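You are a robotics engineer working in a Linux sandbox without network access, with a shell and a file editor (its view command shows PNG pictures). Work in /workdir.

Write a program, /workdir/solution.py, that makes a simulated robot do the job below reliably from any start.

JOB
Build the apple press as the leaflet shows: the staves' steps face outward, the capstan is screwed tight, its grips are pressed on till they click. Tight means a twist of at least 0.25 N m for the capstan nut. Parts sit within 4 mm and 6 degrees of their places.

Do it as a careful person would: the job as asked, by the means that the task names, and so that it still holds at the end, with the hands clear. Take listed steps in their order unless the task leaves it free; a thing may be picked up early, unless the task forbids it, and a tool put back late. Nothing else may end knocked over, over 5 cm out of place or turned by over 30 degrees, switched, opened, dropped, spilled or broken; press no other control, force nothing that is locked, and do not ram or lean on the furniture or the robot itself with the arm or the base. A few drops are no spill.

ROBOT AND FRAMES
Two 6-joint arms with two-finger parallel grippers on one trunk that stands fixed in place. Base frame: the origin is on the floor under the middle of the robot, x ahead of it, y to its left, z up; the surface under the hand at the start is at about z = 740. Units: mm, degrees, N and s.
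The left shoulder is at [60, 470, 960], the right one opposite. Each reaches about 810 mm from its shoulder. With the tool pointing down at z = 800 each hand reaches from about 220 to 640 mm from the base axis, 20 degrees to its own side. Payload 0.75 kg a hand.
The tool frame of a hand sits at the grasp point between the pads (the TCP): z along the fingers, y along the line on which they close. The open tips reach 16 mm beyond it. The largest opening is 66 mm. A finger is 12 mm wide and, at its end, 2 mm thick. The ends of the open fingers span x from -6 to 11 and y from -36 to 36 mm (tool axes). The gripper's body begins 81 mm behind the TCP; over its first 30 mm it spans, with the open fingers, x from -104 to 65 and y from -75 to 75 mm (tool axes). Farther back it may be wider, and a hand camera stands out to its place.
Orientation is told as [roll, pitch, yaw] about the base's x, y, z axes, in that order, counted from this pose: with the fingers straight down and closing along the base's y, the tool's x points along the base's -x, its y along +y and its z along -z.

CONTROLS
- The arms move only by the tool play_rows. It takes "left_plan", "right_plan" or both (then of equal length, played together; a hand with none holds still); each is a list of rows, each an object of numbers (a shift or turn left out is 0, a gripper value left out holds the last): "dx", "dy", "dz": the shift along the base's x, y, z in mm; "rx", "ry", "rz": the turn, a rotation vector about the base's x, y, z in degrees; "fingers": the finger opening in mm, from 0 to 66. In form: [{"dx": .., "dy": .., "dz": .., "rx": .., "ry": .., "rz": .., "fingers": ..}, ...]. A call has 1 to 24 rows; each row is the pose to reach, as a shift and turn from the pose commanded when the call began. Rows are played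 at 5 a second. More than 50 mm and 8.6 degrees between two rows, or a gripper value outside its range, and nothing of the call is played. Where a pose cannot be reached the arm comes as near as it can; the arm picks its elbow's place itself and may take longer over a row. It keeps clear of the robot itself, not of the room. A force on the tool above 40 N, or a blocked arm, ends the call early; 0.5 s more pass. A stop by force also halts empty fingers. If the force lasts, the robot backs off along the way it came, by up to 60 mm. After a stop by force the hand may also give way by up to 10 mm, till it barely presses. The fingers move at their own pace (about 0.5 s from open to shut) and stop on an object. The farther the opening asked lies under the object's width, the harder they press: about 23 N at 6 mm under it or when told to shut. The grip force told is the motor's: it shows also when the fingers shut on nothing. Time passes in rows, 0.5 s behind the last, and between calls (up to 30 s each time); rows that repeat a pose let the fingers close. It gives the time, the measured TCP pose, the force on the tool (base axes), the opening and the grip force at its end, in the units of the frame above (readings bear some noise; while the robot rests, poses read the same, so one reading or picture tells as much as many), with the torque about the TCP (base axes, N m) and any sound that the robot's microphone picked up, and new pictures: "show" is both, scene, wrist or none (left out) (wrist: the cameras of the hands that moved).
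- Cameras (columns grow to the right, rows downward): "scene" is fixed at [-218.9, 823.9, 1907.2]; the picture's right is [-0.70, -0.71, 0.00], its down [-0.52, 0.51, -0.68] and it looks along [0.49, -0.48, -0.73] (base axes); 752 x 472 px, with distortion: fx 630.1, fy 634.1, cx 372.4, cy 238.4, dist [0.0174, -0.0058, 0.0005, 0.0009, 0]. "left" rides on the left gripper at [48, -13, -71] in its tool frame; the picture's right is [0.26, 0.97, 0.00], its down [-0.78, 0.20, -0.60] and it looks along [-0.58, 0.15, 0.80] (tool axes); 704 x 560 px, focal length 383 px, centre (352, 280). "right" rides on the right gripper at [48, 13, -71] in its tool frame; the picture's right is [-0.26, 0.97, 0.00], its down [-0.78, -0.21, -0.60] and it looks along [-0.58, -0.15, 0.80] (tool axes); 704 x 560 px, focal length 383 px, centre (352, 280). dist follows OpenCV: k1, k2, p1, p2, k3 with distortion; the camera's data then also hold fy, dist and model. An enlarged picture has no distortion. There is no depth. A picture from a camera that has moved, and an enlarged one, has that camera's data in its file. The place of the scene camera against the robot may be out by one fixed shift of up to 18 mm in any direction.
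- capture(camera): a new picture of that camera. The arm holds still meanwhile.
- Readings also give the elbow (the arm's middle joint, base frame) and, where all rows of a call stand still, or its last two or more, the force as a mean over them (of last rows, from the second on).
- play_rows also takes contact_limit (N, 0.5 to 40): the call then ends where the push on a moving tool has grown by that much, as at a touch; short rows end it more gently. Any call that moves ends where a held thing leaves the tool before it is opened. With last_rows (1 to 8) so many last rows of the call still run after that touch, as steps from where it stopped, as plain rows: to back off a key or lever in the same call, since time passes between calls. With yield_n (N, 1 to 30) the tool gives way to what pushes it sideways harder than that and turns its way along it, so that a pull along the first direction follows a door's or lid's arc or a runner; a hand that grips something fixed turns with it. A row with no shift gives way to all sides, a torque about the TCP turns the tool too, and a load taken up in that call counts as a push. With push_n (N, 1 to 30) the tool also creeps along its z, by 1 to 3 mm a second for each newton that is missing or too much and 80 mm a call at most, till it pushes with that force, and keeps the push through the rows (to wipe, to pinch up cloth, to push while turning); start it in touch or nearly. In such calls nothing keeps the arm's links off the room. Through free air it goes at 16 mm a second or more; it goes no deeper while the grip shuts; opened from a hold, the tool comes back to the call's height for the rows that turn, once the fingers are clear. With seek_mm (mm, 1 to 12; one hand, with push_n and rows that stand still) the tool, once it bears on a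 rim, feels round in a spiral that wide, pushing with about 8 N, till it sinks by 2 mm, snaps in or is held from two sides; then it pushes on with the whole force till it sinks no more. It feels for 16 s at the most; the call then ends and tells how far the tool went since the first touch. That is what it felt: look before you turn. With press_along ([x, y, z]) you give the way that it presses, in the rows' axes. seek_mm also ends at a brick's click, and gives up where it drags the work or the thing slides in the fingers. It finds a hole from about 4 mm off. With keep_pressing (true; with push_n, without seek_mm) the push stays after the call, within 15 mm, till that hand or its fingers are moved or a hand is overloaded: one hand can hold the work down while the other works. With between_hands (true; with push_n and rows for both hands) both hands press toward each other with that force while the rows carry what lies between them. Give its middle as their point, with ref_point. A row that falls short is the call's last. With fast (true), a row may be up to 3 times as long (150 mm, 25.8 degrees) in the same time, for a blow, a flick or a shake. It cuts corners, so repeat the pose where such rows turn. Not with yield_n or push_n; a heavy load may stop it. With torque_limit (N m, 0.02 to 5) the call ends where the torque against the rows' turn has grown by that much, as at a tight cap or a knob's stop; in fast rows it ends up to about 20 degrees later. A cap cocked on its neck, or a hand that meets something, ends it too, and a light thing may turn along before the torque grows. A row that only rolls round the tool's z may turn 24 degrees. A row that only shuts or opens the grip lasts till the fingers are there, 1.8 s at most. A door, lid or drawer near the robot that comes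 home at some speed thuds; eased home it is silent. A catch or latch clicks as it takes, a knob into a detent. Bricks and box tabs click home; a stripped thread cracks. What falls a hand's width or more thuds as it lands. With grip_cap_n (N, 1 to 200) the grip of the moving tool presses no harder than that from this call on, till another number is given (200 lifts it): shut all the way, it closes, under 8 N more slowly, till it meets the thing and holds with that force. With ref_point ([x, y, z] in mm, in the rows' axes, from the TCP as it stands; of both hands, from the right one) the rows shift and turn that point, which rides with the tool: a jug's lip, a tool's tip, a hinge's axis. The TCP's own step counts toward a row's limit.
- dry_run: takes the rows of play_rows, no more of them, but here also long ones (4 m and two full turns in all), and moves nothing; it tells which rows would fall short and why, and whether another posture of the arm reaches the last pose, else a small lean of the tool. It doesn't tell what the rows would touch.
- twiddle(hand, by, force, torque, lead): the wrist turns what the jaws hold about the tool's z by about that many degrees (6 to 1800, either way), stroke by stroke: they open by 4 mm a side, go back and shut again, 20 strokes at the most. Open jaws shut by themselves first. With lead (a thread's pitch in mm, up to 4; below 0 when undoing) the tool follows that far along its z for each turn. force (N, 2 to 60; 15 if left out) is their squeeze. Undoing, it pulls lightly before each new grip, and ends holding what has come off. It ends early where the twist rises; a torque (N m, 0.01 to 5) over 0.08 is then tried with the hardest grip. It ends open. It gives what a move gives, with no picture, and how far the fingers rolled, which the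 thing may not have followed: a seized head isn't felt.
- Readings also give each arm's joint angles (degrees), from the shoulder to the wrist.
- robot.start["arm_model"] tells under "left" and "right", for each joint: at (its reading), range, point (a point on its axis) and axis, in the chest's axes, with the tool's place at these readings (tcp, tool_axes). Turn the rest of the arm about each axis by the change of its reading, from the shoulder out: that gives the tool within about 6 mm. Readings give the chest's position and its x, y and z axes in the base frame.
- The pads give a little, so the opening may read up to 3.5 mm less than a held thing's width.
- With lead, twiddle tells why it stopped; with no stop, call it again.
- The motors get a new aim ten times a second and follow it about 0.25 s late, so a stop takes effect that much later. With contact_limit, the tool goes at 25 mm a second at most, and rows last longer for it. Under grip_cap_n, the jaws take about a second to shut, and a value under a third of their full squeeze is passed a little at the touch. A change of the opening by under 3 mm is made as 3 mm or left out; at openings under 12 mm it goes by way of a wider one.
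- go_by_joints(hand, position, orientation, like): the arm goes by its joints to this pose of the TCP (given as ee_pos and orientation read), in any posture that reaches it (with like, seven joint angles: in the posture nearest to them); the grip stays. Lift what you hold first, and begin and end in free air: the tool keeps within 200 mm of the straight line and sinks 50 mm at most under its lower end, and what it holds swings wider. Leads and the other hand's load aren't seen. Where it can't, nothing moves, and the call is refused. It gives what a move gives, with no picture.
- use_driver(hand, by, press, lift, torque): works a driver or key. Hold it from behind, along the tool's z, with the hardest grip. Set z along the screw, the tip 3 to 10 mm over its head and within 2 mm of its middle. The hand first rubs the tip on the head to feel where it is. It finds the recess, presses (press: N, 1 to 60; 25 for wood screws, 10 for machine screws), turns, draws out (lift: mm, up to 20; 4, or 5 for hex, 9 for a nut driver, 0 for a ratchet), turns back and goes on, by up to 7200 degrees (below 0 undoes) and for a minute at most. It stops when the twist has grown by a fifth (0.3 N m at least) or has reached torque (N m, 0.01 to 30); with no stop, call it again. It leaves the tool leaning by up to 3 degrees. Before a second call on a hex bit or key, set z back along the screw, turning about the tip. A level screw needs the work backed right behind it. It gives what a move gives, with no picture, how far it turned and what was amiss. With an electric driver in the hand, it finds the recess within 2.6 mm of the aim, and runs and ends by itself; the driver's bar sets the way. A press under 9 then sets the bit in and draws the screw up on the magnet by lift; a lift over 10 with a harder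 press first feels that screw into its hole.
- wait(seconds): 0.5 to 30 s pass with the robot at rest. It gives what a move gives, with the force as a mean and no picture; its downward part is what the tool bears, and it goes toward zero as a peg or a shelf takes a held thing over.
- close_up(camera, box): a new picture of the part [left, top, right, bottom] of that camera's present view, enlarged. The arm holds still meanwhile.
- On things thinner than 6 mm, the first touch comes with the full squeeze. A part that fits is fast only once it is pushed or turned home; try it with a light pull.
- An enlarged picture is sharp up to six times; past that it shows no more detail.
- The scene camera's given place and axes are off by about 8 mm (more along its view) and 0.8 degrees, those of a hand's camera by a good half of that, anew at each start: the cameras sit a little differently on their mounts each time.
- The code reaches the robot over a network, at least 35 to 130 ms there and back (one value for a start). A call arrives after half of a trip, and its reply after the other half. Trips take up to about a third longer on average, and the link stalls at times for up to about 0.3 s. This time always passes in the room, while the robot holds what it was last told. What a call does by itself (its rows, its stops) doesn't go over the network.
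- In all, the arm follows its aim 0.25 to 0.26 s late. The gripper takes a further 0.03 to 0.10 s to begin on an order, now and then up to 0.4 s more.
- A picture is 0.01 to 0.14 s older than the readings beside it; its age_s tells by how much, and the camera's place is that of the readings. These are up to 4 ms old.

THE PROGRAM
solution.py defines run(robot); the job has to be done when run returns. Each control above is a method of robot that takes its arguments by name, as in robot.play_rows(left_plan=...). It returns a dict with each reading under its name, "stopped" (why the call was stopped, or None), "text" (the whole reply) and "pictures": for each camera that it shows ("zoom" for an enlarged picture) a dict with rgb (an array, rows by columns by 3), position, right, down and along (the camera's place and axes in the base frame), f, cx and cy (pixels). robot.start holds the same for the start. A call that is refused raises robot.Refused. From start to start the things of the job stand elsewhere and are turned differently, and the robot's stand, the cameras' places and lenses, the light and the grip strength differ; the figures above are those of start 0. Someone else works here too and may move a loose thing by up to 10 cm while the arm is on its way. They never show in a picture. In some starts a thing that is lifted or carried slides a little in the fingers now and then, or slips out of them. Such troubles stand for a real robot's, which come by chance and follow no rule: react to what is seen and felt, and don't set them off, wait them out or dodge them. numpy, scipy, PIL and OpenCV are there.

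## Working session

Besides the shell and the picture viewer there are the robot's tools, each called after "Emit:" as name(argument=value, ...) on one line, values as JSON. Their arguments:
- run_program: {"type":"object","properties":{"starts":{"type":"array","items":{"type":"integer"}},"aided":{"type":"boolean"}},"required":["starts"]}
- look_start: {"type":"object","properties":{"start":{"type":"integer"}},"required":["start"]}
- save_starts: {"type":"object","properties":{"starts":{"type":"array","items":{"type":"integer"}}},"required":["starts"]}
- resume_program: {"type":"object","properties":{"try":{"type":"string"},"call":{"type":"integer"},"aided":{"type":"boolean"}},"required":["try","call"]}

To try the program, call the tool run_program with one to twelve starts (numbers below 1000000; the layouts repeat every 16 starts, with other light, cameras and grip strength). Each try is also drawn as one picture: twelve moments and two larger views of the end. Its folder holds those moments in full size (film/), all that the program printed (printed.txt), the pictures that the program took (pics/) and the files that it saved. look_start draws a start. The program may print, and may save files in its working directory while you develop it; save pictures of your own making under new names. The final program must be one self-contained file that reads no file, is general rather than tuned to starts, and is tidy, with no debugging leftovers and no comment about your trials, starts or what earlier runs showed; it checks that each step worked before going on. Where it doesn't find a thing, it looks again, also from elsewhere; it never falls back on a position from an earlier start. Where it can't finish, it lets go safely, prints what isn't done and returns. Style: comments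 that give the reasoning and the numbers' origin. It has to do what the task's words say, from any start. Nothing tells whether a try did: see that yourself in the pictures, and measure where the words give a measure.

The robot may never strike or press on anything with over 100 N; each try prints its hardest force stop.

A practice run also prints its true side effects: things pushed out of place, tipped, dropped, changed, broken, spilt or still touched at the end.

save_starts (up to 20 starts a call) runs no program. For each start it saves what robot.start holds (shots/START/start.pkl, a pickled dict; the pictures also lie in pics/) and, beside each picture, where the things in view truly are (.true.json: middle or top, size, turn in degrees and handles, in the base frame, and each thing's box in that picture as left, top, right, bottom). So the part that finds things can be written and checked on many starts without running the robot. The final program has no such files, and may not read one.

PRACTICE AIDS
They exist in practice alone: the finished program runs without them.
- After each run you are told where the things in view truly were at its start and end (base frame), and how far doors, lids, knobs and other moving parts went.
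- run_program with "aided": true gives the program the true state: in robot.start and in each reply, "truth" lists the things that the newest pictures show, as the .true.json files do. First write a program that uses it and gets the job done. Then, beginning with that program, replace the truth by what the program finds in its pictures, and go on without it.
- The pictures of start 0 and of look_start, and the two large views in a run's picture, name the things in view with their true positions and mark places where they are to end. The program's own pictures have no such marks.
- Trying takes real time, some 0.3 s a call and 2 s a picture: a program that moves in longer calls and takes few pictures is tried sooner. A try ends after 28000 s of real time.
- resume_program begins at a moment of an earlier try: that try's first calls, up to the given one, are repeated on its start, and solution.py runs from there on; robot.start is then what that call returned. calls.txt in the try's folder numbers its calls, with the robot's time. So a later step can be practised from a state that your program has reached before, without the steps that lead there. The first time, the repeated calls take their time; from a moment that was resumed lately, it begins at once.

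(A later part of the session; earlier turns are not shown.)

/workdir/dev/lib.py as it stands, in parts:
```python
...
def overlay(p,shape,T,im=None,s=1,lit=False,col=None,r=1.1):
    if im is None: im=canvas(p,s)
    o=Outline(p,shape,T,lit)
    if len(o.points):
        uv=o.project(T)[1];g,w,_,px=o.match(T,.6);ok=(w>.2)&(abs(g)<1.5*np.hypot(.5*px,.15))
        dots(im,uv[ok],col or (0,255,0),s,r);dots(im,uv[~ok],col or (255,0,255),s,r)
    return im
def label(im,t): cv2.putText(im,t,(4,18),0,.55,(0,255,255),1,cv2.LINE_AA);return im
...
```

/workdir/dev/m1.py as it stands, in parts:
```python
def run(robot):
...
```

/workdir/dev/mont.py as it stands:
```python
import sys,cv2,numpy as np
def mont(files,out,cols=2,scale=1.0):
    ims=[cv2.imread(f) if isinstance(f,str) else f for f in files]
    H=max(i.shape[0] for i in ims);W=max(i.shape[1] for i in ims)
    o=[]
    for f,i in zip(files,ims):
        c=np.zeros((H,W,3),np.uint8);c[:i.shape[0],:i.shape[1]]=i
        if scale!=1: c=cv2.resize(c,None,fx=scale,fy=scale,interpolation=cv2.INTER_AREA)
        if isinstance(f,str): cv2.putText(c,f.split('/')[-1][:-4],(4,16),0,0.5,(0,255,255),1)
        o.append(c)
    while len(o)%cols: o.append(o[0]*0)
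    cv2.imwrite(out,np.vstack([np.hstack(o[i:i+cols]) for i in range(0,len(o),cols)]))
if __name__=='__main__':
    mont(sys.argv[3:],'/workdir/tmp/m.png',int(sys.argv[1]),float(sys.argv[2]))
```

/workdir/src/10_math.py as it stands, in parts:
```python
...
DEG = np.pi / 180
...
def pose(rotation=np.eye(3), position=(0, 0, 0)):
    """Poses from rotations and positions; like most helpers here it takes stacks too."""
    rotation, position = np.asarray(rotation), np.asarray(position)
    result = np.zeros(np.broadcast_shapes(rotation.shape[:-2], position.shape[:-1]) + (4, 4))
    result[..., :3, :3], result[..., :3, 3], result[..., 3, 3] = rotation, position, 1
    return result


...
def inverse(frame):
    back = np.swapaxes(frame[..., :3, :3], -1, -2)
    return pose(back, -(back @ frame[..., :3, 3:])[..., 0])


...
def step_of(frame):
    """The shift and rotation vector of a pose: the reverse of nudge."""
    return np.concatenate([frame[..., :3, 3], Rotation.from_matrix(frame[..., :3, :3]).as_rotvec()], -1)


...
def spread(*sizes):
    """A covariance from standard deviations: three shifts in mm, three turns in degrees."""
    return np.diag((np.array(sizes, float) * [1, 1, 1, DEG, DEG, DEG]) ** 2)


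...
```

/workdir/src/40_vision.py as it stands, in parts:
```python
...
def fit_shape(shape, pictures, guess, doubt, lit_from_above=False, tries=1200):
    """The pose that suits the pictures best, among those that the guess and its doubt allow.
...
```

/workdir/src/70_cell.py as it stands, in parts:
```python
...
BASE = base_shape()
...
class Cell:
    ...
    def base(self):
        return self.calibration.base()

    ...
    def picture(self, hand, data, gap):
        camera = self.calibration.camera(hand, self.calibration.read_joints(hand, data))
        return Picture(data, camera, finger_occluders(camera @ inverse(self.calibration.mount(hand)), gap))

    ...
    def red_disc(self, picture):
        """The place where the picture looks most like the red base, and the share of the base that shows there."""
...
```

Emit:
run_program(starts=[0,2,3,5,6,8,9,11], aided=true)

```text
start 0: the program ran to its end; ended at 208 s after 71 calls; force stops 0; side effects: none; picture: runs/011_start0/film.png
truly, at the start (base frame, mm): strainer plate middle [299.0, 220.0, 747.0], turned 135.0 degrees; pressing board middle [392.0, -161.0, 754.0], turned -76.0 degrees; spacer block middle [314.0, 22.0, 753.0], turned 87.0 degrees; spacer block middle [560.0, -266.0, 753.0], turned 31.0 degrees; thrust collar middle [512.0, -105.0, 744.0], turned 137.0 degrees; stave middle [296.0, 440.0, 798.0], turned -90.0 degrees; stave middle [296.0, 360.0, 798.0], turned -90.0 degrees; stave middle [342.0, 440.0, 798.0], turned -90.0 degrees; stave middle [342.0, 360.0, 798.0], turned -90.0 degrees; stave middle [388.0, 440.0, 798.0], turned -90.0 degrees; stave middle [388.0, 360.0, 798.0], turned -90.0 degrees; stave middle [434.0, 440.0, 798.0], turned -90.0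 degrees; stave middle [434.0, 360.0, 798.0], turned -90.0 degrees; basket hoop middle [533.0, 467.0, 748.0], turned -173.0 degrees; capstan nut middle [591.0, 20.0, 757.0], turned -89.0 degrees; capstan grip middle [379.0, -309.0, 753.0], turned 144.0 degrees
truly, at the end (base frame, mm): strainer plate middle [299.0, 220.0, 747.0], turned 135.0 degrees; pressing board middle [392.0, -161.0, 754.0], turned -76.0 degrees; spacer block middle [314.0, 22.0, 753.0], turned 87.0 degrees; spacer block middle [560.0, -266.0, 753.0], turned 31.0 degrees; thrust collar middle [512.0, -105.0, 744.0], turned 137.0 degrees; stave middle [296.0, 440.0, 798.0], turned -90.0 degrees; stave middle [296.0, 360.0, 798.0], turned -90.0 degrees; stave middle [342.0, 440.0, 798.0], turned -90.0 degrees; stave middle [342.0, 360.0, 798.0], turned -90.0 degrees; stave middle [388.0, 440.0, 798.0], turned -90.0 degrees; stave middle [388.0, 360.0, 798.0], turned -90.0 degrees; stave middle [434.0, 440.0, 798.0], turned -90.0 degrees; stave middle [434.0, 360.0, 798.0], turned -90.0 degrees; basket hoop middle [533.0, 467.0, 748.0], turned -173.0 degrees; capstan nut middle [591.0, 20.0, 757.0], turned -89.0 degrees; capstan grip middle [379.0, -309.0, 753.0], turned 144.0 degrees
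base [477. 147. 806.]
left 7 7 24 2.443947931
right 14 14 47 6.44995321
[ -1.32  -0.05   0.39   1.54  -0.32  -0.19   1.02   0.15   0.44  -3.83   1.34   2.59 478.39 144.67 788.93  -0.41] 3.69717544695938
right 5 4.0
left 3 1.0
calls 71 time 208.0 cpu 7.4382973980000004

start 2: the program ran to its end; ended at 202 s after 70 calls; force stops 0; side effects: none; picture: runs/011_start2/film.png
truly, at the start (base frame, mm): strainer plate middle [327.0, 128.0, 747.0], turned -10.0 degrees; pressing board middle [323.0, -232.0, 754.0], turned 100.0 degrees; spacer block middle [320.0, -95.0, 753.0], turned -161.0 degrees; spacer block middle [448.0, -190.0, 753.0], turned 59.0 degrees; thrust collar middle [421.0, -99.0, 744.0], turned 17.0 degrees; stave middle [296.0, 340.0, 798.0], turned -90.0 degrees; stave middle [296.0, 260.0, 798.0], turned -90.0 degrees; stave middle [342.0, 340.0, 798.0], turned -90.0 degrees; stave middle [342.0, 260.0, 798.0], turned -90.0 degrees; stave middle [388.0, 340.0, 798.0], turned -90.0 degrees; stave middle [388.0, 260.0, 798.0], turned -90.0 degrees; stave middle [434.0, 340.0, 798.0], turned -90.0 degrees; stave middle [434.0, 260.0, 798.0], turned -90.0 degrees; basket hoop middle [588.0, 376.0, 748.0], turned 15.0 degrees; capstan nut middle [577.0, -206.0, 757.0], turned -75.0 degrees; capstan grip middle [319.0, -333.0, 753.0], turned 12.0 degrees
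truly, at the end (base frame, mm): strainer plate middle [327.0, 128.0, 747.0], turned -10.0 degrees; pressing board middle [323.0, -232.0, 754.0], turned 100.0 degrees; spacer block middle [320.0, -95.0, 753.0], turned -161.0 degrees; spacer block middle [448.0, -190.0, 753.0], turned 59.0 degrees; thrust collar middle [421.0, -99.0, 744.0], turned 17.0 degrees; stave middle [296.0, 340.0, 798.0], turned -90.0 degrees; stave middle [296.0, 260.0, 798.0], turned -90.0 degrees; stave middle [342.0, 340.0, 798.0], turned -90.0 degrees; stave middle [342.0, 260.0, 798.0], turned -90.0 degrees; stave middle [388.0, 340.0, 798.0], turned -90.0 degrees; stave middle [388.0, 260.0, 798.0], turned -90.0 degrees; stave middle [434.0, 340.0, 798.0], turned -90.0 degrees; stave middle [434.0, 260.0, 798.0], turned -90.0 degrees; basket hoop middle [588.0, 376.0, 748.0], turned 15.0 degrees; capstan nut middle [577.0, -206.0, 757.0], turned -75.0 degrees; capstan grip middle [319.0, -333.0, 753.0], turned 12.0 degrees
base [465.  59. 806.]
left 7 7 22 2.515762866
right 14 14 45 5.159055321
[  0.35   0.08  -0.19  -2.56  -1.49   3.57   0.24   0.12   0.03  -1.97  -0.15   1.48 487.21  45.29 789.19  -0.02] 3.235762483447376
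right 5 0.0
left 3 4.0
calls 70 time 202.0 cpu 5.979689809

start 3: the program ran to its end; ended at 201 s after 67 calls; force stops 0; side effects: none; picture: runs/011_start3/film.png
truly, at the start (base frame, mm): strainer plate middle [347.0, -44.0, 747.0], turned -94.0 degrees; pressing board middle [507.0, -55.0, 754.0], turned 114.0 degrees; spacer block middle [304.0, 179.0, 753.0], turned -30.0 degrees; spacer block middle [542.0, -262.0, 753.0], turned 38.0 degrees; thrust collar middle [362.0, 58.0, 744.0], turned 89.0 degrees; stave middle [296.0, 440.0, 798.0], turned -90.0 degrees; stave middle [296.0, 360.0, 798.0], turned -90.0 degrees; stave middle [342.0, 440.0, 798.0], turned -90.0 degrees; stave middle [342.0, 360.0, 798.0], turned -90.0 degrees; stave middle [388.0, 440.0, 798.0], turned -90.0 degrees; stave middle [388.0, 360.0, 798.0], turned -90.0 degrees; stave middle [434.0, 440.0, 798.0], turned -90.0 degrees; stave middle [434.0, 360.0, 798.0], turned -90.0 degrees; basket hoop middle [564.0, 416.0, 748.0], turned 41.0 degrees; capstan nut middle [346.0, -256.0, 757.0], turned -95.0 degrees; capstan grip middle [469.0, -173.0, 753.0], turned 153.0 degrees
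truly, at the end (base frame, mm): strainer plate middle [347.0, -44.0, 747.0], turned -94.0 degrees; pressing board middle [507.0, -55.0, 754.0], turned 114.0 degrees; spacer block middle [304.0, 179.0, 753.0], turned -30.0 degrees; spacer block middle [542.0, -262.0, 753.0], turned 38.0 degrees; thrust collar middle [362.0, 58.0, 744.0], turned 89.0 degrees; stave middle [296.0, 440.0, 798.0], turned -90.0 degrees; stave middle [296.0, 360.0, 798.0], turned -90.0 degrees; stave middle [342.0, 440.0, 798.0], turned -90.0 degrees; stave middle [342.0, 360.0, 798.0], turned -90.0 degrees; stave middle [388.0, 440.0, 798.0], turned -90.0 degrees; stave middle [388.0, 360.0, 798.0], turned -90.0 degrees; stave middle [434.0, 440.0, 798.0], turned -90.0 degrees; stave middle [434.0, 360.0, 798.0], turned -90.0 degrees; basket hoop middle [564.0, 416.0, 748.0], turned 41.0 degrees; capstan nut middle [346.0, -256.0, 757.0], turned -95.0 degrees; capstan grip middle [469.0, -173.0, 753.0], turned 153.0 degrees
base [473. 155. 806.]
left 7 7 25 2.747881305
right 14 14 46 5.364690207
[  0.28   0.21  -0.29  -0.97  -0.31   0.4   -0.94  -0.14  -0.18   2.39  -0.21   2.09 488.13 148.58 789.36  -0.04] 5.001443196629298
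right 5 2.0
left 2 0.0
calls 67 time 201.3 cpu 6.134282003

start 5: the program ran to its end; ended at 192 s after 66 calls; force stops 0; side effects: none; picture: runs/011_start5/film.png
truly, at the start (base frame, mm): strainer plate middle [387.0, -92.0, 747.0], turned -38.0 degrees; pressing board middle [433.0, -498.0, 754.0], turned 104.0 degrees; spacer block middle [606.0, -115.0, 753.0], turned -42.0 degrees; spacer block middle [359.0, -337.0, 753.0], turned -129.0 degrees; thrust collar middle [569.0, -497.0, 744.0], turned -15.0 degrees; stave middle [346.0, 290.0, 798.0], turned -90.0 degrees; stave middle [346.0, 210.0, 798.0], turned -90.0 degrees; stave middle [392.0, 290.0, 798.0], turned -90.0 degrees; stave middle [392.0, 210.0, 798.0], turned -90.0 degrees; stave middle [438.0, 290.0, 798.0], turned -90.0 degrees; stave middle [438.0, 210.0, 798.0], turned -90.0 degrees; stave middle [484.0, 290.0, 798.0], turned -90.0 degrees; stave middle [484.0, 210.0, 798.0], turned -90.0 degrees; basket hoop middle [682.0, 227.0, 748.0], turned -17.0 degrees; capstan nut middle [559.0, -270.0, 757.0], turned 18.0 degrees; capstan grip middle [355.0, -218.0, 753.0], turned 46.0 degrees
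truly, at the end (base frame, mm): strainer plate middle [387.0, -92.0, 747.0], turned -38.0 degrees; pressing board middle [433.0, -498.0, 754.0], turned 104.0 degrees; spacer block middle [606.0, -115.0, 753.0], turned -42.0 degrees; thrust collar middle [569.0, -497.0, 744.0], turned -15.0 degrees; stave middle [346.0, 290.0, 798.0], turned -90.0 degrees; stave middle [346.0, 210.0, 798.0], turned -90.0 degrees; stave middle [392.0, 290.0, 798.0], turned -90.0 degrees; stave middle [392.0, 210.0, 798.0], turned -90.0 degrees; stave middle [438.0, 290.0, 798.0], turned -90.0 degrees; stave middle [438.0, 210.0, 798.0], turned -90.0 degrees; stave middle [484.0, 290.0, 798.0], turned -90.0 degrees; stave middle [484.0, 210.0, 798.0], turned -90.0 degrees; basket hoop middle [682.0, 227.0, 748.0], turned -17.0 degrees; capstan nut middle [559.0, -270.0, 757.0], turned 18.0 degrees; capstan grip middle [355.0, -218.0, 753.0], turned 46.0 degrees; capstan grip middle [619.0, -429.0, 753.0], turned -64.0 degrees
base [529. -17. 806.]
right 7 7 27 3.086715504
left 14 14 47 5.6397153
[  0.23   0.14   0.27   0.47   0.08   1.06   0.73   0.43  -0.39  -0.89  -0.92  -3.07 535.32   2.85 787.54   0.6 ] 2.97736447232461
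right 3 4.0
left 3 0.0
calls 66 time 192.0 cpu 6.369688697

start 6: the program ran to its end; ended at 214 s after 72 calls; force stops 0; side effects: none; picture: runs/011_start6/film.png
truly, at the start (base frame, mm): strainer plate middle [341.0, -224.0, 747.0], turned 20.0 degrees; pressing board middle [488.0, -385.0, 754.0], turned 179.0 degrees; spacer block middle [494.0, -255.0, 753.0], turned -107.0 degrees; spacer block middle [356.0, -1.0, 753.0], turned -84.0 degrees; thrust collar middle [645.0, -301.0, 744.0], turned 62.0 degrees; stave middle [296.0, 240.0, 798.0], turned -90.0 degrees; stave middle [296.0, 160.0, 798.0], turned -90.0 degrees; stave middle [342.0, 240.0, 798.0], turned -90.0 degrees; stave middle [342.0, 160.0, 798.0], turned -90.0 degrees; stave middle [388.0, 240.0, 798.0], turned -90.0 degrees; stave middle [388.0, 160.0, 798.0], turned -90.0 degrees; stave middle [434.0, 240.0, 798.0], turned -90.0 degrees; stave middle [434.0, 160.0, 798.0], turned -90.0 degrees; basket hoop middle [542.0, 311.0, 748.0], turned 176.0 degrees; capstan nut middle [601.0, -168.0, 757.0], turned 62.0 degrees; capstan grip middle [722.0, -253.0, 753.0], turned 148.0 degrees
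truly, at the end (base frame, mm): strainer plate middle [341.0, -224.0, 747.0], turned 20.0 degrees; pressing board middle [488.0, -385.0, 754.0], turned 179.0 degrees; spacer block middle [494.0, -255.0, 753.0], turned -107.0 degrees; spacer block middle [356.0, -1.0, 753.0], turned -84.0 degrees; thrust collar middle [645.0, -301.0, 744.0], turned 62.0 degrees; stave middle [296.0, 240.0, 798.0], turned -90.0 degrees; stave middle [296.0, 160.0, 798.0], turned -90.0 degrees; stave middle [342.0, 240.0, 798.0], turned -90.0 degrees; stave middle [342.0, 160.0, 798.0], turned -90.0 degrees; stave middle [388.0, 240.0, 798.0], turned -90.0 degrees; stave middle [388.0, 160.0, 798.0], turned -90.0 degrees; stave middle [434.0, 240.0, 798.0], turned -90.0 degrees; stave middle [434.0, 160.0, 798.0], turned -90.0 degrees; basket hoop middle [542.0, 311.0, 748.0], turned 176.0 degrees; capstan nut middle [601.0, -168.0, 757.0], turned 62.0 degrees; capstan grip middle [722.0, -253.0, 753.0], turned 148.0 degrees
base [489. -49. 806.]
right 7 7 25 2.584395286
left 14 14 46 5.197192285
[ -1.11   0.46  -0.14   2.14   0.26  -2.08  -0.05   0.07   0.25  -0.16   1.18  -1.91 480.31 -51.43 788.43  -0.01] 2.5346743282339577
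right 4 2.0
left 4 3.0
calls 72 time 213.7 cpu 6.182004971

start 8: the program ran to its end; ended at 213 s after 73 calls; force stops 0; side effects: none; picture: runs/011_start8/film.png
truly, at the start (base frame, mm): strainer plate middle [374.0, -238.0, 747.0], turned 117.0 degrees; pressing board middle [405.0, -445.0, 754.0], turned -90.0 degrees; spacer block middle [565.0, -256.0, 753.0], turned -136.0 degrees; spacer block middle [315.0, -415.0, 753.0], turned 178.0 degrees; thrust collar middle [601.0, -467.0, 744.0], turned -158.0 degrees; stave middle [346.0, 190.0, 798.0], turned -90.0 degrees; stave middle [346.0, 110.0, 798.0], turned -90.0 degrees; stave middle [392.0, 190.0, 798.0], turned -90.0 degrees; stave middle [392.0, 110.0, 798.0], turned -90.0 degrees; stave middle [438.0, 190.0, 798.0], turned -90.0 degrees; stave middle [438.0, 110.0, 798.0], turned -90.0 degrees; stave middle [484.0, 190.0, 798.0], turned -90.0 degrees; stave middle [484.0, 110.0, 798.0], turned -90.0 degrees; basket hoop middle [606.0, 271.0, 748.0], turned 8.0 degrees; capstan nut middle [652.0, -575.0, 757.0], turned -41.0 degrees; capstan grip middle [641.0, -168.0, 753.0], turned 164.0 degrees
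truly, at the end (base frame, mm): strainer plate middle [374.0, -238.0, 747.0], turned 117.0 degrees; pressing board middle [405.0, -445.0, 754.0], turned -90.0 degrees; spacer block middle [565.0, -256.0, 753.0], turned -136.0 degrees; spacer block middle [315.0, -415.0, 753.0], turned 178.0 degrees; thrust collar middle [601.0, -467.0, 744.0], turned -158.0 degrees; stave middle [346.0, 190.0, 798.0], turned -90.0 degrees; stave middle [346.0, 110.0, 798.0], turned -90.0 degrees; stave middle [392.0, 190.0, 798.0], turned -90.0 degrees; stave middle [392.0, 110.0, 798.0], turned -90.0 degrees; stave middle [438.0, 190.0, 798.0], turned -90.0 degrees; stave middle [438.0, 110.0, 798.0], turned -90.0 degrees; stave middle [484.0, 190.0, 798.0], turned -90.0 degrees; stave middle [484.0, 110.0, 798.0], turned -90.0 degrees; basket hoop middle [606.0, 271.0, 748.0], turned 8.0 degrees; capstan nut middle [652.0, -575.0, 757.0], turned -41.0 degrees; capstan grip middle [641.0, -168.0, 753.0], turned 164.0 degrees
base [ 529. -133.  806.]
right 7 7 24 2.46025796
left 14 14 48 5.0005182
[  0.01   0.4   -0.26   3.24   0.22  -2.41   0.18   0.29  -0.48   2.59  -4.14  -0.34 543.76 -89.87 789.04   1.08] 4.7238819383075885
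right 4 4.0
left 4 0.0
calls 73 time 213.0 cpu 5.79912353

start 9: the program ran to its end; ended at 216 s after 78 calls; force stops 0; side effects: none; picture: runs/011_start9/film.png
truly, at the start (base frame, mm): strainer plate middle [455.0, 15.0, 747.0], turned -7.0 degrees; pressing board middle [439.0, -134.0, 754.0], turned -88.0 degrees; spacer block middle [392.0, 141.0, 753.0], turned 124.0 degrees; spacer block middle [640.0, -328.0, 753.0], turned 13.0 degrees; thrust collar middle [334.0, -172.0, 744.0], turned 130.0 degrees; stave middle [346.0, 490.0, 798.0], turned -90.0 degrees; stave middle [346.0, 410.0, 798.0], turned -90.0 degrees; stave middle [392.0, 490.0, 798.0], turned -90.0 degrees; stave middle [392.0, 410.0, 798.0], turned -90.0 degrees; stave middle [438.0, 490.0, 798.0], turned -90.0 degrees; stave middle [438.0, 410.0, 798.0], turned -90.0 degrees; stave middle [484.0, 490.0, 798.0], turned -90.0 degrees; stave middle [484.0, 410.0, 798.0], turned -90.0 degrees; basket hoop middle [692.0, 503.0, 748.0], turned -8.0 degrees; capstan nut middle [670.0, 83.0, 757.0], turned 86.0 degrees; capstan grip middle [653.0, -215.0, 753.0], turned -35.0 degrees
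truly, at the end (base frame, mm): strainer plate middle [455.0, 15.0, 747.0], turned -7.0 degrees; pressing board middle [439.0, -134.0, 754.0], turned -88.0 degrees; spacer block middle [392.0, 141.0, 753.0], turned 124.0 degrees; spacer block middle [640.0, -328.0, 753.0], turned 13.0 degrees; thrust collar middle [334.0, -172.0, 744.0], turned 130.0 degrees; stave middle [346.0, 490.0, 798.0], turned -90.0 degrees; stave middle [346.0, 410.0, 798.0], turned -90.0 degrees; stave middle [392.0, 490.0, 798.0], turned -90.0 degrees; stave middle [392.0, 410.0, 798.0], turned -90.0 degrees; stave middle [438.0, 490.0, 798.0], turned -90.0 degrees; stave middle [438.0, 410.0, 798.0], turned -90.0 degrees; stave middle [484.0, 490.0, 798.0], turned -90.0 degrees; stave middle [484.0, 410.0, 798.0], turned -90.0 degrees; basket hoop middle [692.0, 503.0, 748.0], turned -8.0 degrees; capstan nut middle [670.0, 83.0, 757.0], turned 86.0 degrees; capstan grip middle [653.0, -215.0, 753.0], turned -35.0 degrees
base [521. 195. 806.]
left 7 7 22 2.436012096
right 19 14 53 8.162956187999999
[ -0.13   0.08   0.08  -0.54  -1.32  -2.75  -0.37  -0.06   0.5    0.12  -0.44   2.61 537.7  197.68 788.9   -0.29] 3.7929180271285095
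right 5 1.0
left 3 1.0
calls 78 time 216.3 cpu 9.062040514

start 11: the program ran to its end; ended at 184 s after 66 calls; force stops 0; side effects: none; picture: runs/011_start11/film.png
truly, at the start (base frame, mm): strainer plate middle [351.0, -260.0, 747.0], turned 155.0 degrees; pressing board middle [722.0, -356.0, 754.0], turned 15.0 degrees; spacer block middle [317.0, 140.0, 753.0], turned -127.0 degrees; spacer block middle [358.0, -8.0, 753.0], turned -91.0 degrees; thrust collar middle [638.0, 48.0, 744.0], turned -61.0 degrees; stave middle [296.0, 390.0, 798.0], turned -90.0 degrees; stave middle [296.0, 310.0, 798.0], turned -90.0 degrees; stave middle [342.0, 390.0, 798.0], turned -90.0 degrees; stave middle [342.0, 310.0, 798.0], turned -90.0 degrees; stave middle [388.0, 390.0, 798.0], turned -90.0 degrees; stave middle [388.0, 310.0, 798.0], turned -90.0 degrees; stave middle [434.0, 390.0, 798.0], turned -90.0 degrees; stave middle [434.0, 310.0, 798.0], turned -90.0 degrees; basket hoop middle [691.0, 357.0, 748.0], turned -126.0 degrees; capstan nut middle [562.0, -90.0, 757.0], turned 166.0 degrees; capstan grip middle [485.0, -346.0, 753.0], turned 137.0 degrees
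truly, at the end (base frame, mm): strainer plate middle [351.0, -260.0, 747.0], turned 155.0 degrees; pressing board middle [722.0, -356.0, 754.0], turned 15.0 degrees; spacer block middle [317.0, 140.0, 753.0], turned -127.0 degrees; spacer block middle [358.0, -8.0, 753.0], turned -91.0 degrees; thrust collar middle [638.0, 48.0, 744.0], turned -61.0 degrees; stave middle [296.0, 390.0, 798.0], turned -90.0 degrees; stave middle [296.0, 310.0, 798.0], turned -90.0 degrees; stave middle [342.0, 390.0, 798.0], turned -90.0 degrees; stave middle [342.0, 310.0, 798.0], turned -90.0 degrees; stave middle [388.0, 390.0, 798.0], turned -90.0 degrees; stave middle [388.0, 310.0, 798.0], turned -90.0 degrees; stave middle [434.0, 390.0, 798.0], turned -90.0 degrees; stave middle [434.0, 310.0, 798.0], turned -90.0 degrees; basket hoop middle [691.0, 357.0, 748.0], turned -126.0 degrees; capstan nut middle [562.0, -90.0, 757.0], turned 166.0 degrees; capstan grip middle [485.0, -346.0, 753.0], turned 137.0 degrees
base [525. 107. 806.]
left 7 7 23 2.500315893
Traceback (most recent call last):
  File "solution.py", line 1102, in run
    c.calibrate(c.arms[h]); print(h, len(c.shots), len(c.calibration.views), robot.n, time.process_time() - t)
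    ~~~~~~~~~~~^^^^^^^^^^^
  File "solution.py", line 1074, in calibrate
    raise Trouble(f"the {hand} arm couldn't be calibrated on the base")
<run_path>.Trouble: the right arm couldn't be calibrated on the base
calls 66 time 184.1 cpu 22.764136946
```

```bash
cd /workdir; du -sh runs/011*; df -h . | tail -1
```

```text
28M	runs/011_start0
34M	runs/011_start11
28M	runs/011_start2
30M	runs/011_start3
29M	runs/011_start5
30M	runs/011_start6
33M	runs/011_start8
36M	runs/011_start9
/dev/vda        252G  2.1G   80G   3% /
```

```bash
cd /workdir; cat >> dev/lib.py <<'EOF'
class FakeRobot:
    def __init__(s,n): s.start=pickle.load(open(f'/workdir/shots/{n%16}/start.pkl','rb'))
def unpack(shots): return [(h,{**d,'rgb':cv2.imdecode(d['rgb'],1)},*r) for h,d,*r in shots]
def load(run,cls=None):
    D=pickle.load(open(f'/workdir/runs/{run}/data.pkl','rb'));c=(cls or Cell)(FakeRobot(int(run.split('start')[1])))
    c.calibration.values=D['cal'];c.shots=unpack(D['shots']);return c,D
U=np.array([1,1,1,DEG,DEG,DEG])
EOF
cat > dev/t2.py <<'EOF'
from lib import *
ims=[]
for run,ks in(('011_start11',range(7,13)),('011_start9',range(7,13))):
    c,D=load(run)
    for k in ks:
        p=c.picture(*c.shots[k]);spot,sh=c.red_disc(p);g=pose(c.base[:3,:3],np.r_[spot[:2],c.base[2,3]])
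        f=fit_shape(BASE,[p],g,spread(8,8,16,3.5,3.5,7),True,1500)
        ims.append(label(overlay(p,BASE,f.frame,lit=True),'%.2f %d/%d %.3f '%(sh,f.found,f.count,p.faint)+str(step_of(inverse(g)@f.frame)/U)))
mont(ims,'tmp/m.png',4,.7)
EOF
python3 dev/t2.py
```

```text
(no output)
```

View /workdir/tmp/m.png

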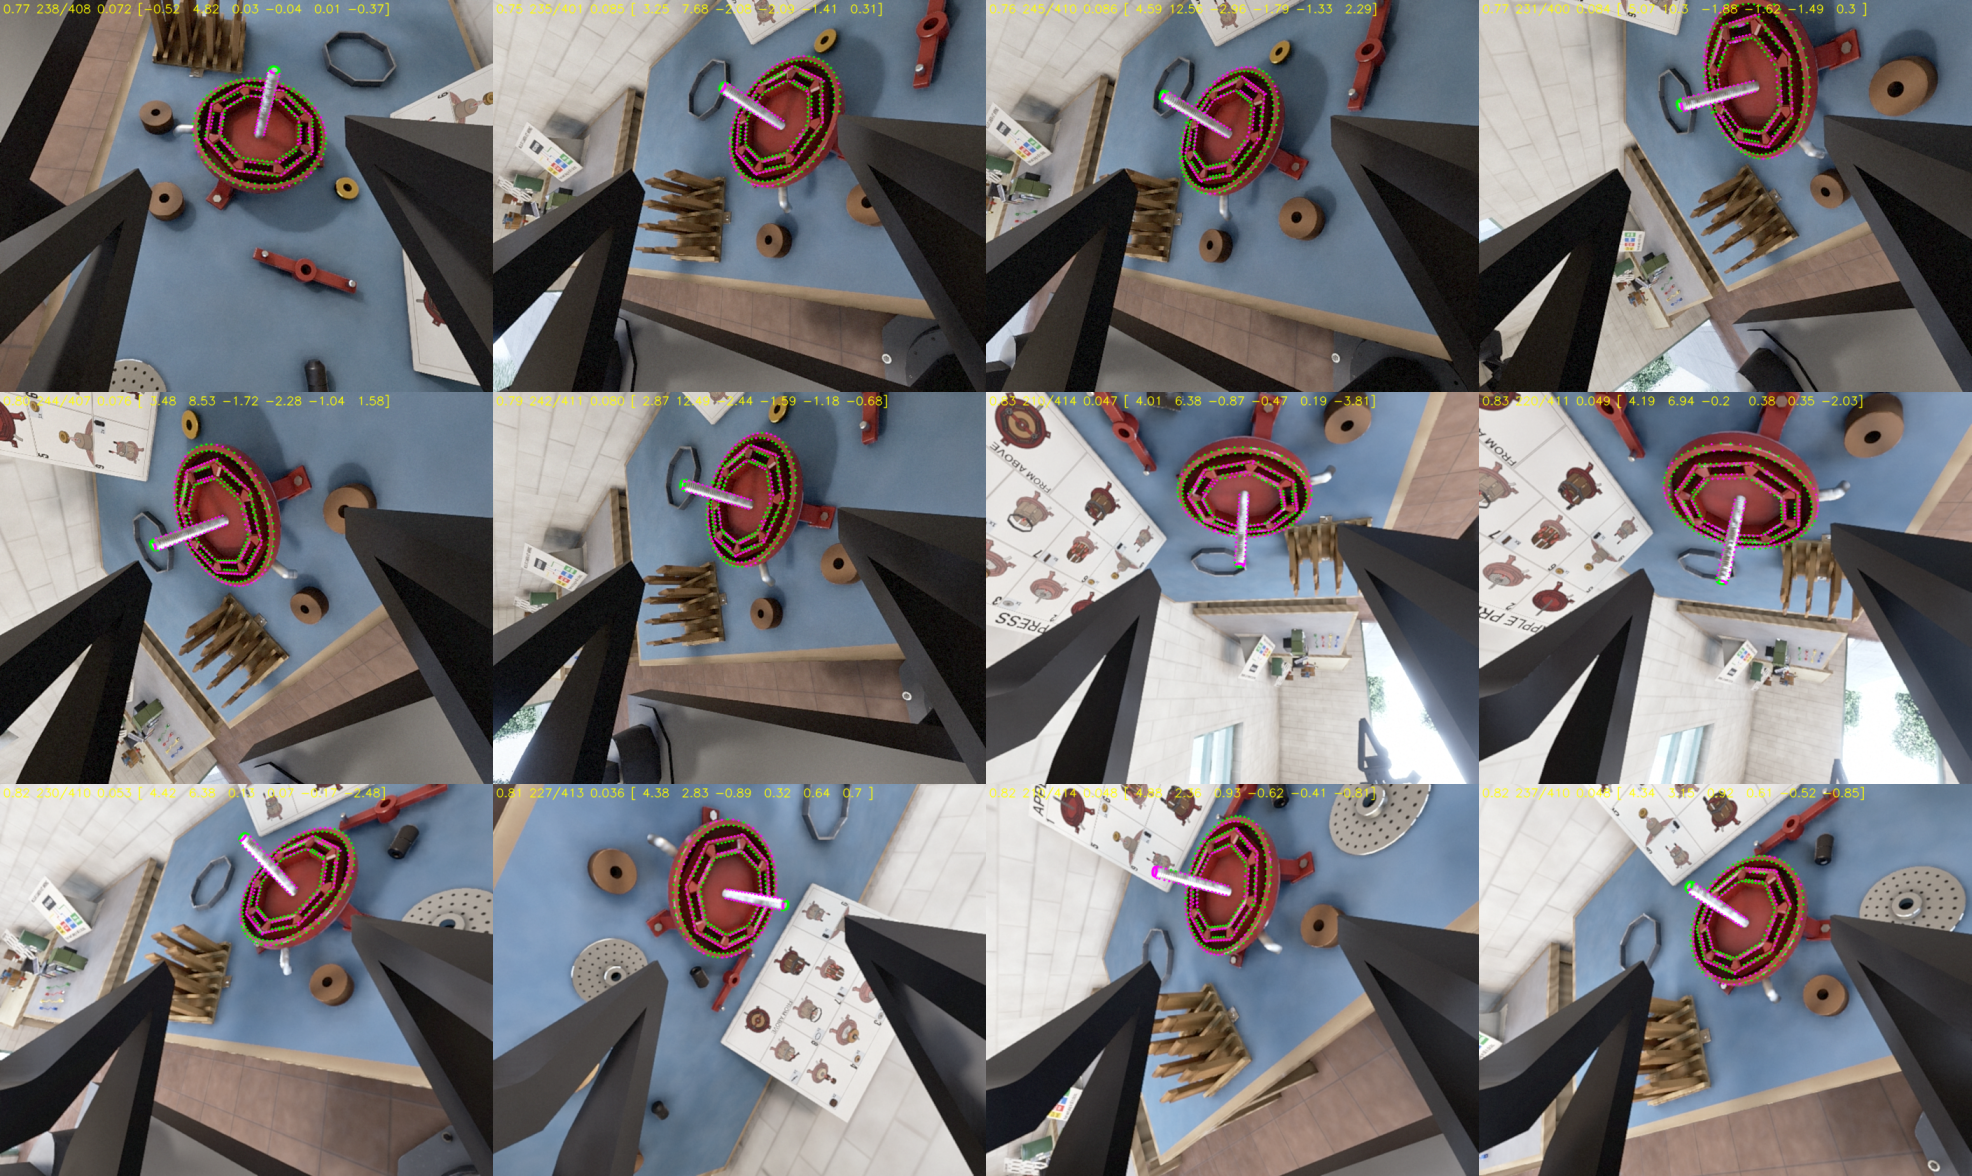

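```bash
cd /workdir; ls; ls src dev runs; wc -l src/*
```

```text
dev
pics
runs
shots
solution.py
src
start0
tmp
dev:
b1.py
b2.py
b3.py
b4.py
b5.py
build.py
c1.py
e0.py
f1.py
f2.py
hook.py
k0.py
lib.py
m1.py
meas.py
meas2.py
meas3.py
meas4.py
mont.py
t1.py
t2.py
x0.py

runs:
002_start1
003_start1
004_start1
005_start1
006_start1
007_start1
008_start1
009_start1
009_start2
010_start1
011_start0
011_start11
011_start2
011_start3
011_start5
011_start6
011_start8
011_start9

src:
10_math.py
20_mesh.py
30_models.py
40_vision.py
50_kin.py
55_arm.py
60_space.py
70_cell.py
  108 src/10_math.py
  107 src/20_mesh.py
   80 src/30_models.py
  202 src/40_vision.py
  126 src/50_kin.py
  193 src/55_arm.py
  137 src/60_space.py
  121 src/70_cell.py
 1074 total
```

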